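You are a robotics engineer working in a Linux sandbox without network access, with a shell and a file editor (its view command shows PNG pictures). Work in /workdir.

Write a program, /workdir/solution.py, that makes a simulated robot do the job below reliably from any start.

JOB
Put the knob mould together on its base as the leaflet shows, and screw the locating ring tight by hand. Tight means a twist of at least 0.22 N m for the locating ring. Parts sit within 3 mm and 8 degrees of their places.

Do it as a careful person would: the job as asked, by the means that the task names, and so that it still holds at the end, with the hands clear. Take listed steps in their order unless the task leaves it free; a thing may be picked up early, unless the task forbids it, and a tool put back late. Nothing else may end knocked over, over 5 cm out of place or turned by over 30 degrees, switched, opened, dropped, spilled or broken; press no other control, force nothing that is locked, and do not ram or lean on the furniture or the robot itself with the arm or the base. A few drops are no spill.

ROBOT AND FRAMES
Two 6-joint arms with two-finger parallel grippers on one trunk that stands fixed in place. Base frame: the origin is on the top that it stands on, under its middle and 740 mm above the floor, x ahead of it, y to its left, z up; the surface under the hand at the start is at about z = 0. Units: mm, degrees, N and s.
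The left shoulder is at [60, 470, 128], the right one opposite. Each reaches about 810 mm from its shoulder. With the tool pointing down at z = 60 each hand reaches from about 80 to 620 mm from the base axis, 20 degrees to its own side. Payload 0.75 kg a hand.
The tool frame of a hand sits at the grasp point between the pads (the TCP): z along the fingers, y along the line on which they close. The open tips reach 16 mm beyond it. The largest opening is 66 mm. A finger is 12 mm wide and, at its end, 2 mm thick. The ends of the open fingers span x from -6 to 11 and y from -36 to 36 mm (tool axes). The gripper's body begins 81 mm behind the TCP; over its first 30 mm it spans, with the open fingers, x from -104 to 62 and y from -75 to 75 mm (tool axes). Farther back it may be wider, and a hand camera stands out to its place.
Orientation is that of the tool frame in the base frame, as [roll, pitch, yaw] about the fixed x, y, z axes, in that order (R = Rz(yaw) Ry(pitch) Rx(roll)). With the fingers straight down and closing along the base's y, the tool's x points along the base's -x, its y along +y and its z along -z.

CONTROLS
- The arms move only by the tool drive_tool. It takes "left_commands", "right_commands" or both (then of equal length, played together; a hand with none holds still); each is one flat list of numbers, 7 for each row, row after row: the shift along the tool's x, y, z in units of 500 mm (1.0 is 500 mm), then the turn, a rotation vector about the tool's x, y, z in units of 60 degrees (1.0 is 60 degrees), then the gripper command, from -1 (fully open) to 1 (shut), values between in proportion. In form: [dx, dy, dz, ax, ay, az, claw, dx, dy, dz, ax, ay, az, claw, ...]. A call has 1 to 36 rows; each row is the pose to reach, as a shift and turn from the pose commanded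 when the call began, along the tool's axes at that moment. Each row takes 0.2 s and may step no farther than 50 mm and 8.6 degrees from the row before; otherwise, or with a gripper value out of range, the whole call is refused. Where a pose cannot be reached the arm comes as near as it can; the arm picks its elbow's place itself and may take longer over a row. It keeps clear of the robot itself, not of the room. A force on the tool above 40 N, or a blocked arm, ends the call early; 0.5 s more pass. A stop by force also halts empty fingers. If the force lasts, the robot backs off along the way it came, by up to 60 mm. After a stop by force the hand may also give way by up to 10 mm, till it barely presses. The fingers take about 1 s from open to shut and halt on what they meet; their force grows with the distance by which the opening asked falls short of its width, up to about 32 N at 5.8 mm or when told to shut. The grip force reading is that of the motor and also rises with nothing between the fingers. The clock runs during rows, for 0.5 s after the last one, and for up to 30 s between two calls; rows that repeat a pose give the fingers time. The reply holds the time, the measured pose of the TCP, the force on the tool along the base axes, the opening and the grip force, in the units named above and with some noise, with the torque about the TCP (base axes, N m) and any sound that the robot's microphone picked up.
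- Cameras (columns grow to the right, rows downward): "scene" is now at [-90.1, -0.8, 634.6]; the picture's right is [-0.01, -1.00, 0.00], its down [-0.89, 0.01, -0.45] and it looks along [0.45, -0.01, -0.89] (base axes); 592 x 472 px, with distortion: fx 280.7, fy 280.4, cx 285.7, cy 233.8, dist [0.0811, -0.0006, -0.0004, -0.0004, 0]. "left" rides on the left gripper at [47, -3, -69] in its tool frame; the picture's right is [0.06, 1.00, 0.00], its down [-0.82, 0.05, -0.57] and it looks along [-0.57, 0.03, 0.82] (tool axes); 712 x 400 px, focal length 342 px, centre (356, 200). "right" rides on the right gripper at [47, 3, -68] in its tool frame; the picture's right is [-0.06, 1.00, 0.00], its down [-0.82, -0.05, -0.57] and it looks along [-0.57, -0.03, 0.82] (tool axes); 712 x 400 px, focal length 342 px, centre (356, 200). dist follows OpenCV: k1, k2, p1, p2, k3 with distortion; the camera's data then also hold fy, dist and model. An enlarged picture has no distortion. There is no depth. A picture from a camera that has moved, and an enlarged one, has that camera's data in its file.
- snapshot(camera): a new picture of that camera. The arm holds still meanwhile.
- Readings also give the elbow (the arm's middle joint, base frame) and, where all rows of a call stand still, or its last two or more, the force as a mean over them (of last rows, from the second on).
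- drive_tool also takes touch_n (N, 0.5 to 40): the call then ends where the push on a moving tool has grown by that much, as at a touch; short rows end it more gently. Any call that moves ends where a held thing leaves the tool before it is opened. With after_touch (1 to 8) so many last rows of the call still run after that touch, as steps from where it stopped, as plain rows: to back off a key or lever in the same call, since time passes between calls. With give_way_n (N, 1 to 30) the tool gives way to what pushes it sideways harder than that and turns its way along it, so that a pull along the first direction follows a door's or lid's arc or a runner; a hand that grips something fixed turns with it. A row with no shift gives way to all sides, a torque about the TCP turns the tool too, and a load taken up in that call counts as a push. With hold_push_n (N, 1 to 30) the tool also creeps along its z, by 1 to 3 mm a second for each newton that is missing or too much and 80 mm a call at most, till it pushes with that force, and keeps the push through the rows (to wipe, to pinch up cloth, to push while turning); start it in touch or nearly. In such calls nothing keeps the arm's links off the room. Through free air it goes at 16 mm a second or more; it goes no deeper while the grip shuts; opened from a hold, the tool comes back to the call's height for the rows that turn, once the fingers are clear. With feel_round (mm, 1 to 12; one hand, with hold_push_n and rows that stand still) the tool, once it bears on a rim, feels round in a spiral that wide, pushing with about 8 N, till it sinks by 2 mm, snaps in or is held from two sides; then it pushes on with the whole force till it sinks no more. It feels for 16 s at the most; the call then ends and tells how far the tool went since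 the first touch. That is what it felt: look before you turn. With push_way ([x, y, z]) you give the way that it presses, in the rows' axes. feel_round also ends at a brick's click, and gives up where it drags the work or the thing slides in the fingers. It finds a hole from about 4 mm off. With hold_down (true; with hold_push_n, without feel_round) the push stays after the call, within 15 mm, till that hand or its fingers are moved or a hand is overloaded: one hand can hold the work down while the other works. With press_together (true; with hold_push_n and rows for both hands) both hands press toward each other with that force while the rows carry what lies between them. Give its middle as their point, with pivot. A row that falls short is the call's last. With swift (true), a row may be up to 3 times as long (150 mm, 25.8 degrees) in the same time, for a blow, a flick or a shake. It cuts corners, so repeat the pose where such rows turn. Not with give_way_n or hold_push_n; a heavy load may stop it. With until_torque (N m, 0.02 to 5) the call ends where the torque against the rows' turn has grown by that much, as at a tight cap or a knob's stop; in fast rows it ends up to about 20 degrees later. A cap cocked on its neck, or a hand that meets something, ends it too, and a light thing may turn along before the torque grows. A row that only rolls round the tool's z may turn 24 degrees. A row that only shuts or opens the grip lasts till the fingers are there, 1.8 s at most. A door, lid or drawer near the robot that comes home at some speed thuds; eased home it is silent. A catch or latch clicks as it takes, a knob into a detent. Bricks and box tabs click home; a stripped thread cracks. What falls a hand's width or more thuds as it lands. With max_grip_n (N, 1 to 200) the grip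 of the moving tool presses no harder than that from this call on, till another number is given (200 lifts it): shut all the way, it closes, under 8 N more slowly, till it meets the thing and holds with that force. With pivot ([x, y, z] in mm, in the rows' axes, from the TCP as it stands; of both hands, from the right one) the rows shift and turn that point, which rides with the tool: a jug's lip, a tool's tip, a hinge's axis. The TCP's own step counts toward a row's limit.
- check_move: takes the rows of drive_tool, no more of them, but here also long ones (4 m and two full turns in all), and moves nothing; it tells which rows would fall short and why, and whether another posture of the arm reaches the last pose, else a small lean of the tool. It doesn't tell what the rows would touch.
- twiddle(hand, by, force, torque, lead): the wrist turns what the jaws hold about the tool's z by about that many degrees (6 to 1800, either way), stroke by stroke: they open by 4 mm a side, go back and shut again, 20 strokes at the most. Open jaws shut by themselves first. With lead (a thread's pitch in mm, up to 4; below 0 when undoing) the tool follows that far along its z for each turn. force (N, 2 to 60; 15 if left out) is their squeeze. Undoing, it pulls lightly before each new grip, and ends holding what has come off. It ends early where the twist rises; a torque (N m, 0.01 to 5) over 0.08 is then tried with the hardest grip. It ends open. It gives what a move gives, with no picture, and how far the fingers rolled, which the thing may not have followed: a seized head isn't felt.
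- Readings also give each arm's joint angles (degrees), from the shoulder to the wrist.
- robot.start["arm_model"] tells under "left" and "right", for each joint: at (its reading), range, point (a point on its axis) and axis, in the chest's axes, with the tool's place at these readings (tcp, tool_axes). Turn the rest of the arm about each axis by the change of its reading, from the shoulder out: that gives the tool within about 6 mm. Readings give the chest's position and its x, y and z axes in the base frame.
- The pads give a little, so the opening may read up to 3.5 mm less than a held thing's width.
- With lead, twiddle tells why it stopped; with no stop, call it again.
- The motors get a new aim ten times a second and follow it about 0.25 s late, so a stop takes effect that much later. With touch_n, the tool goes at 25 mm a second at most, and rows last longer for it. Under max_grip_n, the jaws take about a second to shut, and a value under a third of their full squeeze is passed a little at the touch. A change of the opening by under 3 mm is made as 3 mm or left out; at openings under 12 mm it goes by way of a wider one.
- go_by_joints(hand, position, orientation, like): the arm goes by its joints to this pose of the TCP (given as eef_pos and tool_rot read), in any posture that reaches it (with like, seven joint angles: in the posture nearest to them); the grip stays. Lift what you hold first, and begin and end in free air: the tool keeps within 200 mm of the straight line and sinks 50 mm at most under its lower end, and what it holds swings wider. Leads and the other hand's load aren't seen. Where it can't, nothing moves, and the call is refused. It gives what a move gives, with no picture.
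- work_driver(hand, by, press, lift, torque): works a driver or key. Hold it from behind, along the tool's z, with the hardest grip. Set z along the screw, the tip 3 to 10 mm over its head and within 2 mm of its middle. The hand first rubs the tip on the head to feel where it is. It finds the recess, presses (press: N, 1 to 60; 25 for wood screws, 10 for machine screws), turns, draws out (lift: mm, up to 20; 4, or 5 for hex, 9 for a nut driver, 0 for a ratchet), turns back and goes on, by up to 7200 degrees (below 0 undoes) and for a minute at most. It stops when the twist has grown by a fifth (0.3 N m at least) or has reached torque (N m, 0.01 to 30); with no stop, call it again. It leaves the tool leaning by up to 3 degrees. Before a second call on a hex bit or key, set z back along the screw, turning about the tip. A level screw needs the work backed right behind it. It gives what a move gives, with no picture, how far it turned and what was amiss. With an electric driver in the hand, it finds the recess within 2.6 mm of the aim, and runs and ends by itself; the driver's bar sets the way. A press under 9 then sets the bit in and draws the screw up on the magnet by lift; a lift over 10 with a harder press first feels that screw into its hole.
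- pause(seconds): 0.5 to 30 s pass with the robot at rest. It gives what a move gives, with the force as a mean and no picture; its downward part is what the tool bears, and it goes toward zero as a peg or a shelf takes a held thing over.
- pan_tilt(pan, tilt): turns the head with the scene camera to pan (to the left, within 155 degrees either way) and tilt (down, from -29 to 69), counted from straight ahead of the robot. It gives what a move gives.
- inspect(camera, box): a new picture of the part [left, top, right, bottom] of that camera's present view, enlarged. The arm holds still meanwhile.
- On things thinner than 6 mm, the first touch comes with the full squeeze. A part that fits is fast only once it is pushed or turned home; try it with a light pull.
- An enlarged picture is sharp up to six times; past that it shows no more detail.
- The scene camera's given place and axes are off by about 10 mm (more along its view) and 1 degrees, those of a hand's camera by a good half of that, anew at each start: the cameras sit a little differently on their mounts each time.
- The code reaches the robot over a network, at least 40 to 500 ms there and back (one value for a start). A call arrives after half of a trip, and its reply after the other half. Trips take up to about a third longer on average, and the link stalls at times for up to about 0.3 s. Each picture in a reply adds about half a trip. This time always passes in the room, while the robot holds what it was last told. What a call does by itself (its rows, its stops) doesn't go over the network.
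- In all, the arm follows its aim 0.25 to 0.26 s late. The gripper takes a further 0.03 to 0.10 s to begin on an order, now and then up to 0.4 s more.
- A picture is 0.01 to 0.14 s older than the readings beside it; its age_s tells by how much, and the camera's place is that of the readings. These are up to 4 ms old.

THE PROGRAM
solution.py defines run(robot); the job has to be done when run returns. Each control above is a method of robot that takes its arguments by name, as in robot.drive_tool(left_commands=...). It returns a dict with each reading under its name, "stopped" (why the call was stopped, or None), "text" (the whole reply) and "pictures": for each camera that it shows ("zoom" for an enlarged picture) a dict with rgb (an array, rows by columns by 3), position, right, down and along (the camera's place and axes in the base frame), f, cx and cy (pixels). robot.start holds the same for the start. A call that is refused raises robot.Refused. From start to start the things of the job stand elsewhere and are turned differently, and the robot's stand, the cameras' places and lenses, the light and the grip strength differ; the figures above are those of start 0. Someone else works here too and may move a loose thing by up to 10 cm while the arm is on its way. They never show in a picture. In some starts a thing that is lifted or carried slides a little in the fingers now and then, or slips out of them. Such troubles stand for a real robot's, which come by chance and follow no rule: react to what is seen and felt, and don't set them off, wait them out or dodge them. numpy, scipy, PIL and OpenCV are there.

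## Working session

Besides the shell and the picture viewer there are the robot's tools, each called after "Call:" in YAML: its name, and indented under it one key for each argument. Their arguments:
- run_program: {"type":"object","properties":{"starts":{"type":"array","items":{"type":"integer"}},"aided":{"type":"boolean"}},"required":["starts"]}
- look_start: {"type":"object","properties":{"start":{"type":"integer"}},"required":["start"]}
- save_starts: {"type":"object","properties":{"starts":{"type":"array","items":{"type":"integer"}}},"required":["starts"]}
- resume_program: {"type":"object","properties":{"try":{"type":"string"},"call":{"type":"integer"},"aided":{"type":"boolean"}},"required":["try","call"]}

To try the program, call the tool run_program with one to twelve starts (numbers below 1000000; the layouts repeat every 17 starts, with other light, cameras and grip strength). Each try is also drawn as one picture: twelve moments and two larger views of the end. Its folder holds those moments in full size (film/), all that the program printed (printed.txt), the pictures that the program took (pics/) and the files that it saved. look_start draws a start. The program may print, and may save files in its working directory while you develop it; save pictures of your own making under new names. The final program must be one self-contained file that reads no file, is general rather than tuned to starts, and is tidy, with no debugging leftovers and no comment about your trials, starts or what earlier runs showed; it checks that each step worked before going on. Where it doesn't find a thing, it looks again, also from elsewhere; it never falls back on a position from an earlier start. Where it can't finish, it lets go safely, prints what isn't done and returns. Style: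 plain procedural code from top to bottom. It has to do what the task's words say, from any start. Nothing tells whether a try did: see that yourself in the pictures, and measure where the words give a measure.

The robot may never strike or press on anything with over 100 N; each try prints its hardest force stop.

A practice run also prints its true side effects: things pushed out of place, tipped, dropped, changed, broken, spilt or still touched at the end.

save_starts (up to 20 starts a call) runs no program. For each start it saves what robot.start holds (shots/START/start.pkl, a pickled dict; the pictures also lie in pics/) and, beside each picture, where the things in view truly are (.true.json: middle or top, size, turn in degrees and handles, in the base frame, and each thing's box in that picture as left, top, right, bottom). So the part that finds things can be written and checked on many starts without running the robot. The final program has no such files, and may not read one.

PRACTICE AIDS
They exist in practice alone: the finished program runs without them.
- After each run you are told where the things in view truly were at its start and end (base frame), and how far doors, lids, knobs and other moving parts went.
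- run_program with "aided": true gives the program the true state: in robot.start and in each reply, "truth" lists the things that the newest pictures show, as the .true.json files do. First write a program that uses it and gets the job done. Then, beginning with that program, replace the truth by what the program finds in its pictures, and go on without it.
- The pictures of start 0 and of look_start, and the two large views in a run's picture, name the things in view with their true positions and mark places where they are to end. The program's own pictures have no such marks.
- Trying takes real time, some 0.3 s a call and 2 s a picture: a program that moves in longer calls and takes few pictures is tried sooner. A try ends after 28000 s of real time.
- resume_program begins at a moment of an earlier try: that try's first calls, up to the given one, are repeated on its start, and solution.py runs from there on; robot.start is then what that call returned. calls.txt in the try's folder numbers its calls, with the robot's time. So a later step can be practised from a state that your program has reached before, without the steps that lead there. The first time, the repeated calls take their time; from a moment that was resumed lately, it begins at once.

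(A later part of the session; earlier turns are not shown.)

```bash
cd /workdir; wc -l src/*.py dev/*.py | tail -50
```

```text
   116 src/a_geom.py
   181 src/b_fit.py
    97 src/c_arm.py
    95 src/d_models.py
   163 src/e_move.py
   233 src/f_see.py
   111 src/g_plan.py
   251 src/h_find.py
   143 src/i_grip.py
   311 src/j_work.py
    31 dev/base.py
    17 dev/build.py
    39 dev/dimfit.py
     9 dev/find_main.py
    22 dev/foot_main.py
    31 dev/hooks.py
    21 dev/job_main.py
    27 dev/kin0.py
    20 dev/layouts.py
    20 dev/lg.py
    15 dev/lib.py
    24 dev/load_main.py
    11 dev/mont.py
    36 dev/scan_main.py
    33 dev/survey_main.py
    18 dev/t1.py
    12 dev/t10.py
    17 dev/t11.py
    15 dev/t12.py
    27 dev/t13.py
    27 dev/t14.py
    37 dev/t15.py
    19 dev/t16.py
    19 dev/t17.py
    12 dev/t18.py
    19 dev/t19.py
    12 dev/t2.py
    19 dev/t20.py
    24 dev/t21.py
    34 dev/t22.py
    13 dev/t23.py
    24 dev/t3.py
    19 dev/t4.py
    25 dev/t5.py
    48 dev/t6.py
    25 dev/t7.py
    18 dev/t8.py
    19 dev/t9.py
   122 dev/vis0.py
  2681 total
```

```bash
cd /workdir; cat src/j_work.py
```

```text
# ---------------------------------------------------------------- picking up and putting down

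FINGERTIP = np.array([2.5, 0, 12])


def close_look(world, arm, thing, doubt):
    if not locate(world, snap(world, arm, middle(thing), extent(thing) + 6 * doubt), thing, doubt):
        thing['state'] = 'lost'
        raise Trouble(f"the {thing['kind']} is not where it was")


def reach_for(world, arm, thing, grip):
    """Bring the open fingers round a part."""
    park(world, other_arm(world, arm))
    set_jaws(world, arm, opening(thing['kind']))
    travel(world, arm, inverse(arm, drawn_back(thing['pose'] @ grip, 45)))
    close_look(world, arm, thing, 4.0)
    slide(world, arm, drawn_back(thing['pose'] @ grip, 8))
    close_look(world, arm, thing, 1.5)
    if settle(world, arm, thing['pose'] @ grip, FINGERTIP, 0.8) > 3:
        raise Trouble(f"the fingers do not get round the {thing['kind']}")


def take_hold(world, plan):
    arm, thing = plan['arm'], plan['thing']
    print('PLAN', thing['kind'], arm['name'], round(plan['cost'], 1), plan['start'][:3, 3].round(), plan['end'][:3, 3].round(), (inverse(arm, plan['start'] @ plan['grip']) / DEG).round(), (inverse(arm, plan['end'] @ plan['grip']) / DEG).round())  #dev
    thing['pose'] = plan['start']
    reach_for(world, arm, thing, plan['grip'])
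    arm['grip'] = invert(true_tool(arm)) @ thing['pose']
    arm['grip'][1, 3] = 0
    set_jaws(world, arm, 0)
    arm['held'], arm['own lead'], thing['state'] = thing, arm['lead'].copy(), 'held'
    check_grip(arm)


def lift(world, arm, height):
    slide(world, arm, shift(z=height) @ true_tool(arm), 4.0)


def tool_for(arm, place):
    return invert(arm['sway']) @ place @ invert(arm['grip'])


def lower(world, arm, end, push=0.0):
    """Lower the held part until something bears it with that force. Returns its height over the end pose."""
    height = aim = held_pose(arm)[2, 3] - end[2, 3]
    while height > -2.5 - push / 6 and (height - aim < 6 or arm['force'] < push) and height - aim < 50:
        aim -= 5 if height - aim < 6 else np.clip((push - arm['force']) / 3, 1.5, 5)
        slide(world, arm, tool_for(arm, shift(z=aim) @ end), 8.0, learn=False)
        height = held_pose(arm)[2, 3] - end[2, 3]
        if push or height - aim > 5: print('  lower', round(aim), (to_vector(invert(end) @ held_pose(arm)) / np.repeat([1, DEG], 3)).round(1), round(arm['force']))  #dev
    return height


def let_go(world, arm):
    thing = arm['held']
    relax(world, arm)
    release(arm, 'loose')
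    set_jaws(world, arm, opening(thing['kind']))
    slide(world, arm, drawn_back(true_tool(arm), 45), 8.0)


def set_down(world, arm, end):
    """Put the held part on the table."""
    thing = arm['held']
    travel(world, arm, inverse(arm, tool_for(arm, shift(z=35) @ end)))
    thing['pose'], tool = held_pose(arm), true_tool(arm)
    fit = fit_alone(snap(world, arm), thing, tool @ shift(*FINGERTIP), IN_HAND[0])
    if fit['support'][0] > 0.65:
        arm['grip'] = invert(tool) @ fit['pose']
    settle(world, arm, tool_for(arm, shift(z=10) @ end), arm['grip'][:3, 3], 2.0)
    lower(world, arm, end)
    let_go(world, arm)
    thing['pose'] = shift(*(thing['pose'] - end)[:2, 3]) @ end


def move_aside(world, plan):
    take_hold(world, plan)
    lift(world, plan['arm'], 45)
    set_down(world, plan['arm'], plan['end'])


def drag(world, plan):
    arm = plan['arm']
    take_hold(world, plan)
    slide(world, arm, shift(*(plan['end'] - plan['start'])[:2, 3], 2) @ true_tool(arm), 4.0)
    let_go(world, arm)
    plan['thing']['pose'] = plan['end']


# ---------------------------------------------------------------- seating a part

# How far a part may have shifted and turned between the pads: as a rule, and after a slide.
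IN_HAND = np.array([(1.5, 0.5, 1.5, DEG, 2.5 * DEG, DEG), (5, 0.5, 5, DEG, 10 * DEG, DEG)])


def fitted(world):
    return [thing for thing in world['things'] if thing['state'] == 'fitted']


def watch(world, arm, seat, height):
    """Bring the other hand's camera to one place after another from which it sees the held part over its seat."""
    watcher, thing = other_arm(world, arm), arm['held']
    x, y = np.array(PARTS[thing['kind']]['top'][:2]) / 2 + 1
    target = carry(seat, (0, 0, height))
    points = carry(seat, [(x * math.cos(a), y * math.sin(a), height + z) for a in np.arange(8) * math.pi / 4 for z in (-2, 5)])
    stops = [inverse(arm, tool_for(arm, seat @ shift(z=z))) for z in (height, 0, height + 30)]
    working = [solid for q in stops for solid in moving_solids(arm, q)]
    screens = moving_solids(arm, stops[0]) + thing_solids(world) + world['tall']
    options, tried = [], []
    for swing, pitch, distance in itertools.product(range(-80, 81, 20), (10, 25, 40), (190, 240, 300)):
        q = viewpoint(watcher, target, radial(watcher, target) + swing * DEG, pitch * DEG, distance + y / 2, 110)
        if joint_room(q) > 0:
            eyes = [(forward(a, at) @ a['mount'])[:3, 3] - target for a, at in ((watcher, q), (arm, stops[0]))]
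            across = norm(np.cross(*eyes)) / norm(eyes[0]) / norm(eyes[1])
            options.append((4 * hidden(screens, target + eyes[0], points).mean() - 2 * across + distance / 200
                            + (swing / 100) ** 2 + ((pitch - 28) / 30) ** 2, swing, q))
    for _, swing, q in sorted(options, key=lambda option: option[0]):
        if swing not in tried and clearance(arm_solids(watcher, q, 66), working) > 25 and go_look(world, watcher, q):
            tried.append(swing)
            yield watcher


def measure_held(world, arm):
    """Measure the held part against the fitted ones with both cameras. Returns whether they show it."""
    thing, tool = arm['held'], true_tool(arm)
    thing['pose'] = tool @ arm['grip']
    views = [snap(world, arm), snap(world, other_arm(world, arm), carry(thing['pose'], (0, 0, 3)), max(110, extent(thing) * 0.9))]
    for spread in IN_HAND:
        place = fit_held(views, fitted(world), thing, tool @ shift(*FINGERTIP), spread)
        if place is not None:
            arm['grip'] = invert(arm['sway'] @ tool) @ place
            return True
    return False


def line_up(world, arm, place):
    """Bring the held part to a pose, by what both cameras see. Returns whether it is there."""
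    lever = max(PARTS[arm['held']['kind']]['top'][1] / 2 - 15, 0) * (arm['held']['kind'] not in ROUND)
    for attempt in range(7):
        if not measure_held(world, arm):
            return False
        miss = to_vector(invert(place) @ held_pose(arm))
        print('  miss', (miss / np.repeat([1, DEG], 3)).round(2), 'in hand', arm['grip'][:3, 3].round(1), (arm['grip'][:2, 2] / DEG).round(1))  #dev
        limit = 0.6 + 0.25 * max(0, attempt - 2)
        if max(norm(miss[:2]), abs(miss[2]) / 3.5, norm(miss[3:5]) / DEG / 2.2, abs(miss[5]) * lever * 1.2) < limit:
            return True
        settle(world, arm, tool_for(arm, place), arm['grip'][:3, 3])
    return False


def insert(world, arm, end, step):
    """Put the held part into its seat as far as it goes, and let go of it."""
    entry = step['seat'][2, 3] + step['entry'] - end[2, 3]
    above = end @ shift(z=entry + 22)
    travel(world, arm, inverse(arm, tool_for(arm, above)))
    for attempt, _ in zip(range(5), watch(world, arm, end, entry + 3)):
        settle(world, arm, tool_for(arm, end @ shift(z=entry + 12)), arm['grip'][:3, 3], 2.0)
        if line_up(world, arm, end @ shift(z=entry + 4)):
            height = lower(world, arm, end)
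            if height < step['fit'] + 2.5 or attempt > 1 and height < entry - 8:
                if step['push']:
                    lower(world, arm, end, step['push'])
                let_go(world, arm)
                return
        slide(world, arm, tool_for(arm, above), 5.0)
    raise Trouble(f"the {step['kind']} does not go in")


def height_in_seat(world, thing, step, watcher=None):
    """How high a part sits over its seat, or None if it is not there."""
    seat, kind = step['seat'], thing['kind']
    point, span = carry(seat, (0, 0, PARTS[kind]['top'][2] * 0.7)), max(110, extent(thing))
    views = itertools.chain([snap(world, watcher, point, span)] if watcher else [], look_at(world, point, span))
    spread = np.array([0.7, 0.7, 2, 1.5 * DEG, 1.5 * DEG, DEG * (kind not in ROUND)])
    for view in itertools.islice(views, 3):
        view = aligned(view, fitted(world), thing)
        view['blockers'] = view['blockers'] + [solid for other in fitted(world) for solid in placed(other['pose'], other['model']['solids'])]
        fits = [fit_alone(view, dict(thing, pose=seat @ shift(z=z)), seat @ shift(z=z), spread) for z in range(0, step['entry'] + 3, 5)]
        fit = max(fits, key=lambda fit: fit['support'][0])
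        show([view], [view['camera']], [thing['model']], [fit['pose']], kind, fit)  #dev
        miss = to_vector(invert(seat) @ fit['pose'])
        print('  SEAT', kind, (miss / np.repeat([1, DEG], 3)).round(2), [round(float(f['support'][0]), 2) for f in fits], fit['borne'].sum())  #dev
        if fit['support'][0] > 0.62 and fit['borne'].sum() > 40 and norm(miss[:2]) < 2.5:
            thing['pose'] = fit['pose']
            return miss[2]
    return None


def push_home(world, thing, step):
    """Take a part again that is stuck on the way into its seat, and push it on."""
    seat = min(turnings(thing['kind'], step['seat']), key=lambda place: norm(place - thing['pose']))
    plan = best_plan(world, carry_plans(world, thing, thing['pose'], [seat]))
    if not plan:
        raise Trouble(f"the {thing['kind']} is stuck out of reach")
    take_hold(world, plan)
    arm = plan['arm']
    arm['sway'] = thing['pose'] @ invert(true_tool(arm) @ arm['grip'])
    lower(world, arm, seat, max(step['push'], 15))
    let_go(world, arm)


def confirm(world, thing, step, watcher=None):
    """See to it that a part that is at its seat sits home. Returns whether it does."""
    for attempt in range(3):
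        height = height_in_seat(world, thing, step, watcher)
        if height is None:
            return False
        if height < step['rest'] + 1.6:
            thing['pose'], thing['state'] = step['seat'] @ shift(z=min(height, step['rest'])), 'fitted'
            return True
        thing['state'], watcher = 'loose', None
        if attempt < 2:
            push_home(world, thing, step)
    raise Trouble(f"the {thing['kind']} does not go home")


def screw_tight(world, ring):
    """Take the ring from straight above, so that the wrist turns it about its own axis, and screw it down."""
    grips = [grip_pose(ring['kind'], 0, spin) @ shift(2.5) for spin in spins(ring['kind'])]
    plan = best_plan(world, carry_plans(world, ring, ring['pose'], [ring['pose']], [(0, ring['pose'], grips)]))
    arm = plan['arm']
    reach_for(world, arm, ring, plan['grip'])
    checkpoint(world, 'screw')  #dev
    for _ in range(3):
        reply = world['robot'].twiddle(hand=arm['name'], by=1080, force=20, torque=0.4, lead=2)
        take_readings(world, reply)
        print(reply['text'], true_tool(arm)[:3, 3])  #dev
    arm['aim'] = arm['read']
    slide(world, arm, drawn_back(true_tool(arm), 45), 8.0)


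# ---------------------------------------------------------------- the job

# The leaflet's steps: the part, its seat on the base (y, z), and how high above that it first meets anything.
STEPS = [('ejector plate', 0, 14, 34), ('ejector pin', 27, 16, 12), ('ejector pin', -27, 16, 12),
         ('spring', 27, 28, 48), ('spring', -27, 28, 48), ('guide pillar', 64, 26, 22), ('guide pillar', -64, 26, 22),
         ('core plate', 0, 48, 44), ('core insert', 27, 56, 20), ('core insert', -27, 56, 20),
         ('cavity plate', 0, 66, 26), ('sprue bush', 0, 66, 27), ('locating ring', 0, 86, 15)]


def new_step(world, kind, y, z, entry):
    """Inserts are a push fit over their last millimetres, and the ring rests on its thread until it is turned."""
    rest = 7 * (kind == 'locating ring')
    return {'kind': kind, 'seat': world['base']['pose'] @ shift(0, y, z), 'entry': entry, 'rest': rest,
            'fit': 7 if kind == 'core insert' else rest, 'push': 32 * (kind == 'core insert')}


def clear_hands(world):
    """Put down what a hand still holds, and take both hands out of the way."""
    for arm in world['arms'].values():
        relax(world, arm)
        if arm['held']:
            thing = arm['held']
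            lift(world, arm, 45)
            ends = [end for spot in free_spots(world, thing, 4) for end in turnings(thing['kind'], spot)]
            _, k = easiest(world, arm, thing, [tool_for(arm, end) for end in ends])
            set_down(world, arm, ends[k])
        elif arm['claw'] > 0.95:
            set_jaws(world, arm, min(66, arm['width'] + 20))
        if true_tool(arm)[2, 3] < 160:
            slide(world, arm, drawn_back(true_tool(arm), 40), 8.0)
    for arm in world['arms'].values():
        park(world, arm)


def advance(world, step):
    """Do the next thing that a step needs. Returns whether the step is done."""
    kind, seat = step['kind'], step['seat']
    for thing in of_kind(world, kind, 'lost'):
        if norm((thing['pose'] - seat)[:2, 3]) < 25 and confirm(world, thing, step):
            return True
        find_again(world, thing)
    if not of_kind(world, kind, 'loose'):
        find_missing(world, kind)
    for arm in world['arms'].values():
        park(world, arm)
    things = of_kind(world, kind, 'loose')
    direct = best_plan(world, [plan for thing in things for plan in seat_plans(world, thing, thing['pose'], seat)])
    bar = direct['cost'] if direct else math.inf
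    if bar > (3 if kind not in RODS else 12):
        relay = best_plan(world, [plan for thing in things for plan in relay_plans(world, thing, seat) if plan['cost'] < bar])
        pull = kind not in ROUND and min(bar, relay['cost'] if relay else bar) > 5 and drag_plan(world, things[0], seat)
        if pull:
            drag(world, pull)
            return False
        if relay:
            move_aside(world, relay)
            return False
    if not direct:
        raise Trouble(f'no way to bring the {kind} to its seat')
    arm, thing = direct['arm'], direct['thing']
    take_hold(world, direct)
    lift(world, arm, 45)
    insert(world, arm, direct['end'], step)
    thing['state'] = 'lost'
    return confirm(world, thing, step, other_arm(world, arm))


def do_step(world, step):
    for _ in range(10):
        try:
            if advance(world, step):
                return
        except (Trouble, world['robot'].Refused) as trouble:
            print(f'Trying again: {trouble}.')
            checkpoint(world, 'trouble')  #dev
            clear_hands(world)
    raise Trouble(f"the {step['kind']} could not be fitted")
```

```bash
cd /workdir; cat src/a_geom.py src/c_arm.py src/d_models.py src/e_move.py
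```

```text
import functools
import itertools
import math

import cv2
import numpy as np
from scipy.optimize import least_squares
from scipy.spatial import ConvexHull
from scipy.spatial.transform import Rotation

DEG = math.pi / 180
UP = np.array([0.0, 0.0, 1.0])


class Trouble(Exception):
    """A step could not be done."""


# ---------------------------------------------------------------- poses (4 x 4 matrices, mm and radians)

def pose(rotation=np.eye(3), place=(0, 0, 0)):
    matrix = np.eye(4)
    matrix[:3, :3] = rotation
    matrix[:3, 3] = place
    return matrix


def shift(x=0.0, y=0.0, z=0.0):
    return pose(place=(x, y, z))


def turn(axis, angle):
    """Turn about the x (0), y (1) or z (2) axis."""
    matrix = np.eye(4)
    i, j = (axis + 1) % 3, (axis + 2) % 3
    matrix[i, i] = matrix[j, j] = math.cos(angle)
    matrix[j, i] = math.sin(angle)
    matrix[i, j] = -matrix[j, i]
    return matrix


def invert(matrix):
    return pose(matrix[:3, :3].T, -matrix[:3, :3].T @ matrix[:3, 3])


def carry(matrix, points):
    return np.asarray(points, float) @ matrix[:3, :3].T + matrix[:3, 3]


def from_vector(vector):
    return pose(cv2.Rodrigues(np.array(vector[3:], float))[0], vector[:3])


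def to_vector(matrix):
    return np.r_[matrix[:3, 3], Rotation.from_matrix(matrix[:3, :3]).as_rotvec()]


def norm(vector):
    return float(np.linalg.norm(vector))


def heading(vector):
    return math.atan2(vector[1], vector[0])


def spun(matrix, angle):
    """A pose, turned about the upright through its own origin."""
    return pose(turn(2, angle)[:3, :3] @ matrix[:3, :3], matrix[:3, 3])


def upright(matrix):
    return matrix[2, 2] > 0.7


def tool_axes(azimuth, pitch):
    """Fingers down, camera looking toward azimuth, fingers leaning that way by pitch."""
    return turn(2, azimuth) @ turn(1, math.pi - pitch)


def hull(points, margin=0.0):
    """A convex solid: 24 planes [nx, ny, nz, d] with n . p + d < 0 inside, and 24 corners [x, y, z, 1]."""
    planes = np.unique(ConvexHull(points).equations.round(4), axis=0) - (0, 0, 0, margin)
    return np.array([np.resize(planes, (24, 4)), np.resize(np.c_[points, np.ones(len(points))], (24, 4))])


def box(x0, x1, y0, y1, z0, z1):
    return hull([(x, y, z) for x in (x0, x1) for y in (y0, y1) for z in (z0, z1)])


def post(x, y, radius, z0, z1):
    angles = np.arange(12) * math.pi / 6
    return hull([(x + radius * math.cos(a), y + radius * math.sin(a), z) for a in angles for z in (z0, z1)])


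def placed(matrix, solids):
    return list(np.reshape(solids, (-1, 2, 24, 4)) @ np.array([invert(matrix), matrix.T]))


def clearance(these, those):
    """The gap between two sets of solids, at the least; below zero they overlap."""
    these, those = np.reshape(these, (-1, 2, 24, 4)), np.reshape(those, (-1, 2, 24, 4))
    gaps = []
    for one, other in ((these, those), (those, these)):
        heights = other[:, 1].transpose(1, 0, 2).reshape(-1, 4) @ one[:, 0].transpose(1, 0, 2).reshape(-1, 4).T
        gaps.append(heights.reshape(24, len(other), 24, len(one)).min(0).max(1))
    return float(np.maximum(gaps[0], gaps[1].T).min(initial=999))


def hidden(solids, eye, points):
    """Which points have a solid between them and the eye."""
    rays, behind = points - eye, np.zeros(len(points), bool)
    for planes, _ in solids:
        slope = planes[:, :3] @ rays.T
        cross = -(planes[:, :3] @ eye + planes[:, 3] + 0.2)[:, None] / np.where(abs(slope) < 1e-9, 1e-9, slope)
        behind |= np.where(slope <= -1e-9, cross, 0).max(0, initial=0) < np.where(slope > -1e-9, cross, 1).min(0, initial=1)
    return behind

# ---------------------------------------------------------------- arm kinematics
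# Joints: waist, shoulder, elbow, forearm roll, wrist pitch, wrist roll.

JOINT_LOW = np.array([-150, -165, 16, -110, 14, -165]) * DEG
JOINT_HIGH = np.array([150, -12, 150, 110, 121, 165]) * DEG


def frames(arm, q):
    """The frames at the elbow, the wrist and the tool."""
    elbow = shift(*arm['shoulder']) @ turn(2, q[0]) @ turn(1, q[1]) @ shift(arm['upper']) @ turn(1, q[2])
    wrist = elbow @ turn(0, q[3]) @ shift(arm['fore']) @ turn(1, q[4])
    return elbow, wrist, wrist @ turn(0, q[5]) @ shift(arm['hand']) @ turn(1, math.pi / 2)


def forward(arm, q):
    return frames(arm, q)[2]


def inverse(arm, tool):
    """Joints for a tool pose; out of reach, the arm comes out stretched toward it."""
    wrist = tool[:3, 3] - arm['hand'] * tool[:3, 2] - arm['shoulder']
    upper, fore = arm['upper'], arm['fore']
    elbow = math.acos(min(1.0, max(-1.0, (wrist @ wrist - upper ** 2 - fore ** 2) / (2 * upper * fore))))
    shoulder = -math.atan2(wrist[2], math.hypot(wrist[0], wrist[1])) \
        - math.atan2(fore * math.sin(elbow), upper + fore * math.cos(elbow))
    rest = (turn(2, heading(wrist)) @ turn(1, shoulder + elbow)).T @ tool @ turn(1, -math.pi / 2)
    return np.array([heading(wrist), shoulder, elbow, math.atan2(rest[1, 0], -rest[2, 0]),
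                     math.acos(min(1.0, max(-1.0, rest[0, 0]))), math.atan2(rest[0, 1], rest[0, 2])])


def joint_room(q):
    """How far the joints are from their limits; below zero they are beyond."""
    return float(min((q - JOINT_LOW).min(), (JOINT_HIGH - q).min()))


def weight_load(arm, q):
    """The share of the arm's own weight that bends each joint, about 1 on a level shoulder."""
    elbow, wrist, tool = frames(arm, q)
    out = np.array([math.cos(q[0]), math.sin(q[0]), 0.0])
    hand = 0.8 * (carry(tool, (-10, 0, -100)) - wrist[:3, 3])
    fore = hand + 1.3 * (wrist[:3, 3] - elbow[:3, 3])
    upper = fore + 2.2 * (elbow[:3, 3] - arm['shoulder'])
    moment = np.cross(UP, hand)
    return np.array([0, upper @ out, fore @ out, moment @ elbow[:3, 0], moment @ wrist[:3, 1], 0]) / 1000


def joint_error(arm, q):
    """True joints minus read joints."""
    return arm['offset'] + arm['give'] * weight_load(arm, q)


def true_tool(arm):
    return forward(arm, arm['q'])


def held_pose(arm):
    return arm['sway'] @ true_tool(arm) @ arm['grip']


def other_arm(world, arm):
    return world['arms']['right' if arm['side'] > 0 else 'left']


def reported_camera(picture):
    left, _, right = np.linalg.svd(np.c_[picture['right'], picture['down'], picture['along']])
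    return pose(left @ right, picture['position'])


def reported_tool(reply, name):
    return pose(Rotation.from_euler('xyz', reply[name + '_tool_rot'], degrees=True).as_matrix(),
                reply[name + '_eef_pos'])


def take_readings(world, reply):
    for name, arm in world['arms'].items():
        arm['read'] = inverse(arm, reported_tool(reply, name))
        arm['q'] = arm['read'] + joint_error(arm, arm['read'])
        arm['width'] = reply[name + '_width']
        arm['force'] = reply[name + '_ft_force'][2]
    world['clock'] = reply['clock']  #dev


def new_arm(start, name):
    model = start['arm_model'][name]
    points = np.array(model['point'])
    picture = start['pictures'][name]
    mount = invert(reported_tool(start, name)) @ reported_camera(picture)
    return {'name': name, 'side': 1 if name == 'left' else -1,
            'shoulder': points[1] + start['chest position'],
            'upper': norm(points[3] - points[1]), 'fore': norm(points[5] - points[3]),
            'hand': norm(np.array(model['tcp']) - points[5]),
            'lens': {'f': picture['f'], 'centre': np.array([picture['cx'], picture['cy']]),
                     'size': np.array(picture['rgb'].shape[1::-1])},
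            'offset': np.zeros(6), 'give': np.zeros(6), 'mount': mount,
            'lead': np.zeros((2, 6)), 'aim': None, 'claw': -1.0, 'held': None, 'sway': np.eye(4)}



# ---------------------------------------------------------------- the hand and the parts (mm)

@functools.cache
def finger_solids(width, margin=0.0):
    """The two fingers in the tool's frame, grown by a margin."""
    solids = []
    for side in (1, -1):
        corners = [(-0.4, 0, 16), (9.4, 0, 16), (-0.4, 2.2, 16), (9.4, 2.2, 16), (-17.3, 4.7, -30), (19, 4.7, -30),
                   (-14, 18, -20), (16.6, 18, -20), (-30, 9, -62), (25, 9, -62), (-30, 40, -62), (25, 40, -62)]
        solids.append(hull([(x, side * (width / 2 + y), z) for x, y, z in corners], margin))
    return solids


def finger_model(width):
    lines = []
    for side in (1, -1):
        y = side * width / 2
        lines += [((-0.39, y, 16), (9.39, y, 16)), ((-0.39, y, 16), (-17.24, y + side * 4.7, -30)),
                  ((9.39, y + side * 2.23, 16), (16.6, y + side * 17.91, -20))]
    return shape(lines=lines)


HAND = [box(-104, 62, -34, 34, -150, -81), box(-45, 45, -75, 75, -150, -76), box(30, 66, -26, 26, -90, -52),
        box(-35, 35, -45, 45, -235, -150)]
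FOREARM, UPPER_ARM = [box(-30, 310, -45, 45, -35, 35)], [box(0, 320, -50, 50, -45, 45)]


def arm_solids(arm, q, width):
    elbow, _, tool = frames(arm, q)
    return placed(tool, finger_solids(round(width)) + HAND) + placed(elbow, FOREARM) \
        + placed(shift(*arm['shoulder']) @ turn(2, q[0]) @ turn(1, q[1]), UPPER_ARM)


LEAFLET = hull([(x, y, z) for x, z in ((0, 0), (94, 265), (99, 265), (193, 0)) for y in (-212, 212)])


def holes(ys, top, radius, bevel):
    """The rims of bevelled holes in a row along y."""
    return [rim for y in ys for rim in ((0, y, top, radius + bevel), (0, y, top - bevel, radius, bevel))]


BASE = shape(boxes=[(-27, 27, 48, 80, 14, 48), (-27, 27, -80, -48, 14, 48)], rods=[(0, 0, 5, 14, 32)],
             rims=holes((64, -64), 48, 6.1, 1.2) + [(0, 0, 34, 3), (0, 0, 32, 5), (0, 0, 14, 5)],
             lines=loop(-45, 45, -100, 100, 1.5) + loop(-45, 45, -100, 100, 12.5) + loop(-43.5, 43.5, -98.5, 98.5, 14),
             cores=[hull([(a * (45 - inset), b * (100 - inset), z) for a in (1, -1) for b in (1, -1)
                          for z, inset in ((0, 0), (12.5, 0), (14, 1.5))])])


def turned_part(pieces, rims=()):
    """A round part from its pieces (radius, z0, z1, bevel at the foot, bevel at the top)."""
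    rods = [(0, 0, radius, z0 + foot, z1 - top) for radius, z0, z1, foot, top in pieces]
    own = {rim for radius, z0, z1, foot, top in pieces
           for rim in ((0, 0, z0 + foot, radius), (0, 0, z1 - top, radius), (0, 0, z1, radius - top))}
    return shape(rods=rods, rims=sorted(own) + list(rims))


# colour: as colours() gives it; top: width, length and height of what shows from above;
# hold: the width to grip, and the height of the fingertips.
PARTS = {
    'ejector plate': {
        'model': shape(boxes=[(-27, 27, -47, 47, 0, 14)], rims=holes((27, -27), 14, 3.1, 1) + [(0, 0, 14, 5.15)]),
        'count': 1, 'colour': (-0.45, -0.27, -0.45), 'spread': (0.16, 0.16, 0.55), 'top': (54, 94, 14), 'hold': (54, 3)},
    'core plate': {
        'model': shape(boxes=[(-27, 27, -80, 80, 0, 18)],
                       rims=holes((27, -27), 18, 12.15, 1) + [(0, 64, 18, 6.15), (0, -64, 18, 6.15)]),
        'count': 1, 'colour': (-0.44, -0.25, 0.8), 'spread': (0.16, 0.11, 0.6), 'top': (54, 160, 18), 'hold': (54, 3)},
    'cavity plate': {
        'model': shape(boxes=[(-27, 27, -80, 80, 0, 20)], cores=[post(0, 0, 15.5, 20, 26.9)],
                       rims=[(0, 64, 20, 6.15), (0, -64, 20, 6.15), (0, 0, 27, 14.2), (0, 0, 27, 12.2)]),
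        'count': 1, 'colour': (-0.13, -0.6, 0.0), 'spread': (0.22, 0.25, 0.9), 'top': (54, 160, 20), 'hold': (54, 4)},
    'spring': {
        'model': turned_part([(7.38, 0, 18.8, 0.8, 0.75)], holes([0], 18.8, 3.95, 1)),
        'count': 2, 'colour': (-1.3, -0.13, -0.15), 'spread': (0.55, 0.2, 0.8), 'top': (14, 14, 12), 'hold': (15, 5)},
    'core insert': {
        'model': turned_part([(12, 0, 10, 1, 0), (8, 10, 20, 0, 1)], [(0, 0, 20, 3.2)]),
        'count': 2, 'colour': (-0.65, 0.55, 0.1), 'spread': (0.22, 0.3, 0.9), 'top': (22, 22, 12), 'hold': (16, 11.5)},
    'sprue bush': {
        'model': turned_part([(6, 0, 20, 1, 0), (11, 20, 35, 0, 1)], [(0, 0, 35, 2.5)]),
        'count': 1, 'colour': (-0.95, 0.23, 0.1), 'spread': (0.25, 0.18, 0.9), 'top': (20, 20, 30), 'hold': (22, 28)},
    'locating ring': {
        'model': turned_part([(21.1, 0, 19, 0, 1.1)], [(0, 0, 19, 7)]),
        'count': 1, 'colour': (-0.43, -0.27, -0.45), 'spread': (0.16, 0.16, 0.55), 'top': (40, 40, 16), 'hold': (42, 4)},
    'rack': {
        'model': shape(boxes=[(-20, 20, -125, 125, 0, 24)]),
        'count': 1, 'colour': (-0.47, -0.14, 0.75), 'spread': (0.16, 0.13, 0.6), 'top': (40, 250, 24)},
    'ejector pin': {'model': turned_part([(3, 0, 60, 0.8, 0.8)]), 'count': 2, 'top': (6, 6, 60), 'hold': (6, 27)},
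    'guide pillar': {'model': turned_part([(6, 0, 66, 1.5, 1.5)]), 'count': 2, 'top': (12, 12, 66), 'hold': (12, 34)}}
RACK_HOLES = [shift(0, y, 4) for y in (-100, -50, 0, 50, 100)]
RODS = ('ejector pin', 'guide pillar')
REVERSIBLE = RODS + ('spring',)
ROUND = REVERSIBLE + ('core insert', 'sprue bush', 'locating ring')
for k in ROUND:  #dev
    PARTS[k]['radius'] = max(r[2] for r in PARTS[k]['model']['rods']); PARTS[k]['length'] = PARTS[k]['model']['edges'][:, 2].max()  #dev


# ---------------------------------------------------------------- moving the arms
# A joint stops short of its aim by a lag that depends on the way it last went. The aims lead by that lag.

def lags(arm, q):
    """Aim minus reading, for joints that go down (row 0) and up (row 1)."""
    _, shoulder, elbow, roll, _, _ = weight_load(arm, q)
    plate = arm['held'] is not None and arm['held']['kind'] not in ROUND
    return arm['lead'] + DEG * np.array(
        [[-0.15, -0.6 - 2.3 * shoulder - 0.5 * plate, -2.3 * elbow - 0.2 * plate, -0.15 - 8 * roll, -0.2, -0.2],
         [0.15, 0.3 - 0.7 * shoulder - 0.25 * plate, -0.2 * plate, 0.15 - 8 * roll, 0.2, 0.2]])


def as_row(arm, back, q, claw):
    step = to_vector(back @ forward(arm, q))
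    return [float(value) for value in (*step[:3] / 500, *step[3:] / (60 * DEG), claw)]


def in_steps(arm, start, end, stride=45.0):
    """Joint values from start to end, so near each other that each can be a row."""
    tools = [forward(arm, start + (end - start) * t) for t in np.linspace(0, 1, 9)]
    steps = np.array([to_vector(invert(a) @ b) for a, b in zip(tools, tools[1:])])
    size = max(np.linalg.norm(steps[:, :3], axis=1).max() / stride, np.linalg.norm(steps[:, 3:], axis=1).max() / (7.5 * DEG))
    count = int(8 * size) + 1
    return [start + (end - start) * (k + 1) / count for k in range(count)]


def allowed(world, arm, waypoints):
    """Whether the robot would follow this way of true joint values."""
    aims = [arm['aim']] + [q - joint_error(arm, q) for q in waypoints]
    path = [a + (b - a) * t for a, b in zip(aims, aims[1:]) for t in np.linspace(0, 1, 36 // len(waypoints) + 1)[1:]]
    back = invert(forward(arm, arm['aim']))
    rows = [value for q in path for value in as_row(arm, back, q, arm['claw'])]
    try:
        text = world['robot'].check_move(**{arm['name'] + '_commands': rows})['text']
    except world['robot'].Refused as refusal:
        text = str(refusal)
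    if 'every row' not in text: print('NOT ALLOWED', (waypoints[-1] / DEG).round(), text)  #dev
    return 'every row' in text


def release(arm, state):
    arm['held'].update(pose=held_pose(arm), state=state)
    arm['held'], arm['lead'] = None, arm['own lead']


def check_grip(arm):
    thing = arm['held']
    if thing and not -4.5 < arm['width'] - PARTS[thing['kind']]['hold'][0] < 1.5:
        release(arm, 'lost')
        raise Trouble(f"the {thing['kind']} is not between the fingers")


def send(world, arm, aims):
    """Drive through these joint aims."""
    aims = [q for start, end in zip([arm['aim']] + aims, aims) for q in in_steps(arm, start, end, 48.0)]
    for first in range(0, len(aims), 30):
        back, some = invert(forward(arm, arm['aim'])), aims[first:first + 30]
        rows = {arm['name'] + '_commands': [value for q in some for value in as_row(arm, back, q, arm['claw'])]}
        if norm(some[-1] - arm['aim']) > 0 and 'every row' not in world['robot'].check_move(**rows)['text']:
            print(world['robot'].check_move(**rows)['text'][:200])  #dev
            raise Trouble(f"the {arm['name']} arm cannot go that way")
        reply = world['robot'].drive_tool(**rows)
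        before = arm['read']  #dev
        take_readings(world, reply)
        LOG.append((arm['name'], arm['held'] and arm['held']['kind'], arm['aim'], np.array(some), before, arm['read'], reply[arm['name'] + '_ft_force'], reply[arm['name'] + '_ft_torque']))  #dev
        arm['aim'] = arm['read'] + lags(arm, arm['read']).mean(0) if reply['stopped'] else some[-1]
        odd(reply)  #dev
        check_grip(arm)
        if reply['stopped']:
            raise Trouble(f"the {arm['name']} arm was stopped ({reply['stopped']})")


def steer(world, arm, path, nudge=False, learn=True):
    """Follow a path of true joint values. A nudge of the wrist makes the robot take up even a tiny change."""
    aims, last, began = [], arm['read'], arm['read']
    way, aim = np.zeros(6, int), arm['aim']
    for q in path:
        read = q - joint_error(arm, q)
        moves = abs(read - last) > 0.02 * DEG
        turned = moves & (way != np.sign(read - last))
        way = np.where(moves, np.sign(read - last), way).astype(int)
        if turned.any() and len(path) > 1:
            aims.append(np.where(turned, last + lags(arm, last)[(way > 0) * 1, range(6)], aim))
        aim = np.where(moves, read + lags(arm, read)[(way > 0) * 1, range(6)], aim)
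        aims.append(aim)
        last = np.where(moves, read, last)
    if nudge:
        aim = np.where(way == 0, last + lags(arm, last).mean(0), aim)
        aims[-1], way[5] = aim, way[5] or 1
        aim[5] = last[5] + lags(arm, last)[int(way[5] > 0), 5]
        aims.insert(-1, aim - (0, 0, 0, 0, 0, way[5] * 2 * DEG))
    send(world, arm, aims + [aim] * 2)
    if learn:
        moved = way * (arm['read'] - began) > 0.1 * DEG
        miss = aim - arm['read'] - lags(arm, arm['read'])[(way > 0) * 1, range(6)]
        for joint in np.flatnonzero(way):
            if moved[joint] or nudge:
                arm['lead'][int(way[joint] > 0), joint] += np.clip(miss[joint], -DEG, DEG) * (0.7 if nudge else 0.4)


def go_home(world, arm):
    """The robot's own move to the home pose, which also makes its commanded pose known again."""
    arm['aim'] = arm['home'] - joint_error(arm, arm['home'])
    tool = forward(arm, arm['aim'])
    angles = Rotation.from_matrix(tool[:3, :3]).as_euler('xyz', degrees=True)
    take_readings(world, world['robot'].go_by_joints(hand=arm['name'], position=tool[:3, 3].tolist(),
                                                     orientation=angles.tolist()))


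def glide(world, arm, waypoints):
    """Go by the joints through free air."""
    aims, last = [arm['aim']], arm['read']
    for q in waypoints:
        read = q - joint_error(arm, q)
        start, end = aims[-1], read + lags(arm, read)[(read > last) * 1, range(6)]
        count = int(1.6 * len(in_steps(arm, start, end, 25.0 if arm['held'] else 42.0))) + 2
        aims += [start + (end - start) * (1 - math.cos(angle)) / 2 for angle in np.linspace(0, math.pi, count + 1)[1:]]
        last = read
    arm['sway'] = np.eye(4)
    send(world, arm, aims[1:] + aims[-1:] * 2)


def straight(arm, tool, stride):
    """Joint values along the straight line to a tool pose."""
    start = true_tool(arm)
    step = to_vector(invert(start) @ tool)
    count = int(max(norm(step[:3]) / stride, norm(step[3:]) / (4 * DEG))) + 1
    return [inverse(arm, start @ from_vector(step * (k + 1) / count)) for k in range(count)]


def slide(world, arm, tool, stride=12.0, learn=True):
    steer(world, arm, straight(arm, tool, stride), learn=learn)


def settle(world, arm, tool, tip=np.zeros(3), tolerance=0.4, rounds=7):
    """Bring a point of the tool to its place. What is left of a miss to the side is made up by the wrist,
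    whose joints give the finest steps. Returns that miss."""
    goal = carry(tool, tip)
    for attempt in range(rounds + 1):
        now = true_tool(arm)
        miss, twist = goal - carry(now, tip), to_vector(tool @ invert(now))[3:]
        rough = abs(miss[2]) > 1.2 or norm(miss[:2]) > 2.5 or norm(twist[:2]) > 1.2 * DEG
        if VERBOSE: print('   settle', miss.round(2), (twist / DEG).round(2))  #dev
        if attempt == rounds or not rough and norm(miss[:2]) < tolerance and abs(twist[2]) < tolerance * 0.8 * DEG:
            return norm(miss[:2])
        q = inverse(arm, tool)
        if not rough:
            nudged = [forward(arm, arm['q'] + 1e-4 * unit) for unit in np.eye(6)[3:]]
            slopes = [np.r_[(carry(t, tip) - carry(now, tip))[:2], to_vector(t @ invert(now))[5]] for t in nudged]
            q = arm['q'] + np.r_[0, 0, 0, np.linalg.solve(np.transpose(slopes), np.r_[miss[:2], twist[2]]) * 1e-4]
        steer(world, arm, [q], nudge=True)


def set_jaws(world, arm, width):
    arm['claw'] = float(np.clip(1 - width / 33.5, -1, 1))
    send(world, arm, [arm['aim']] * 3)


def relax(world, arm):
    """Stop pushing, and stay."""
    send(world, arm, [arm['read'] + lags(arm, arm['read']).mean(0)] * 2)
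```

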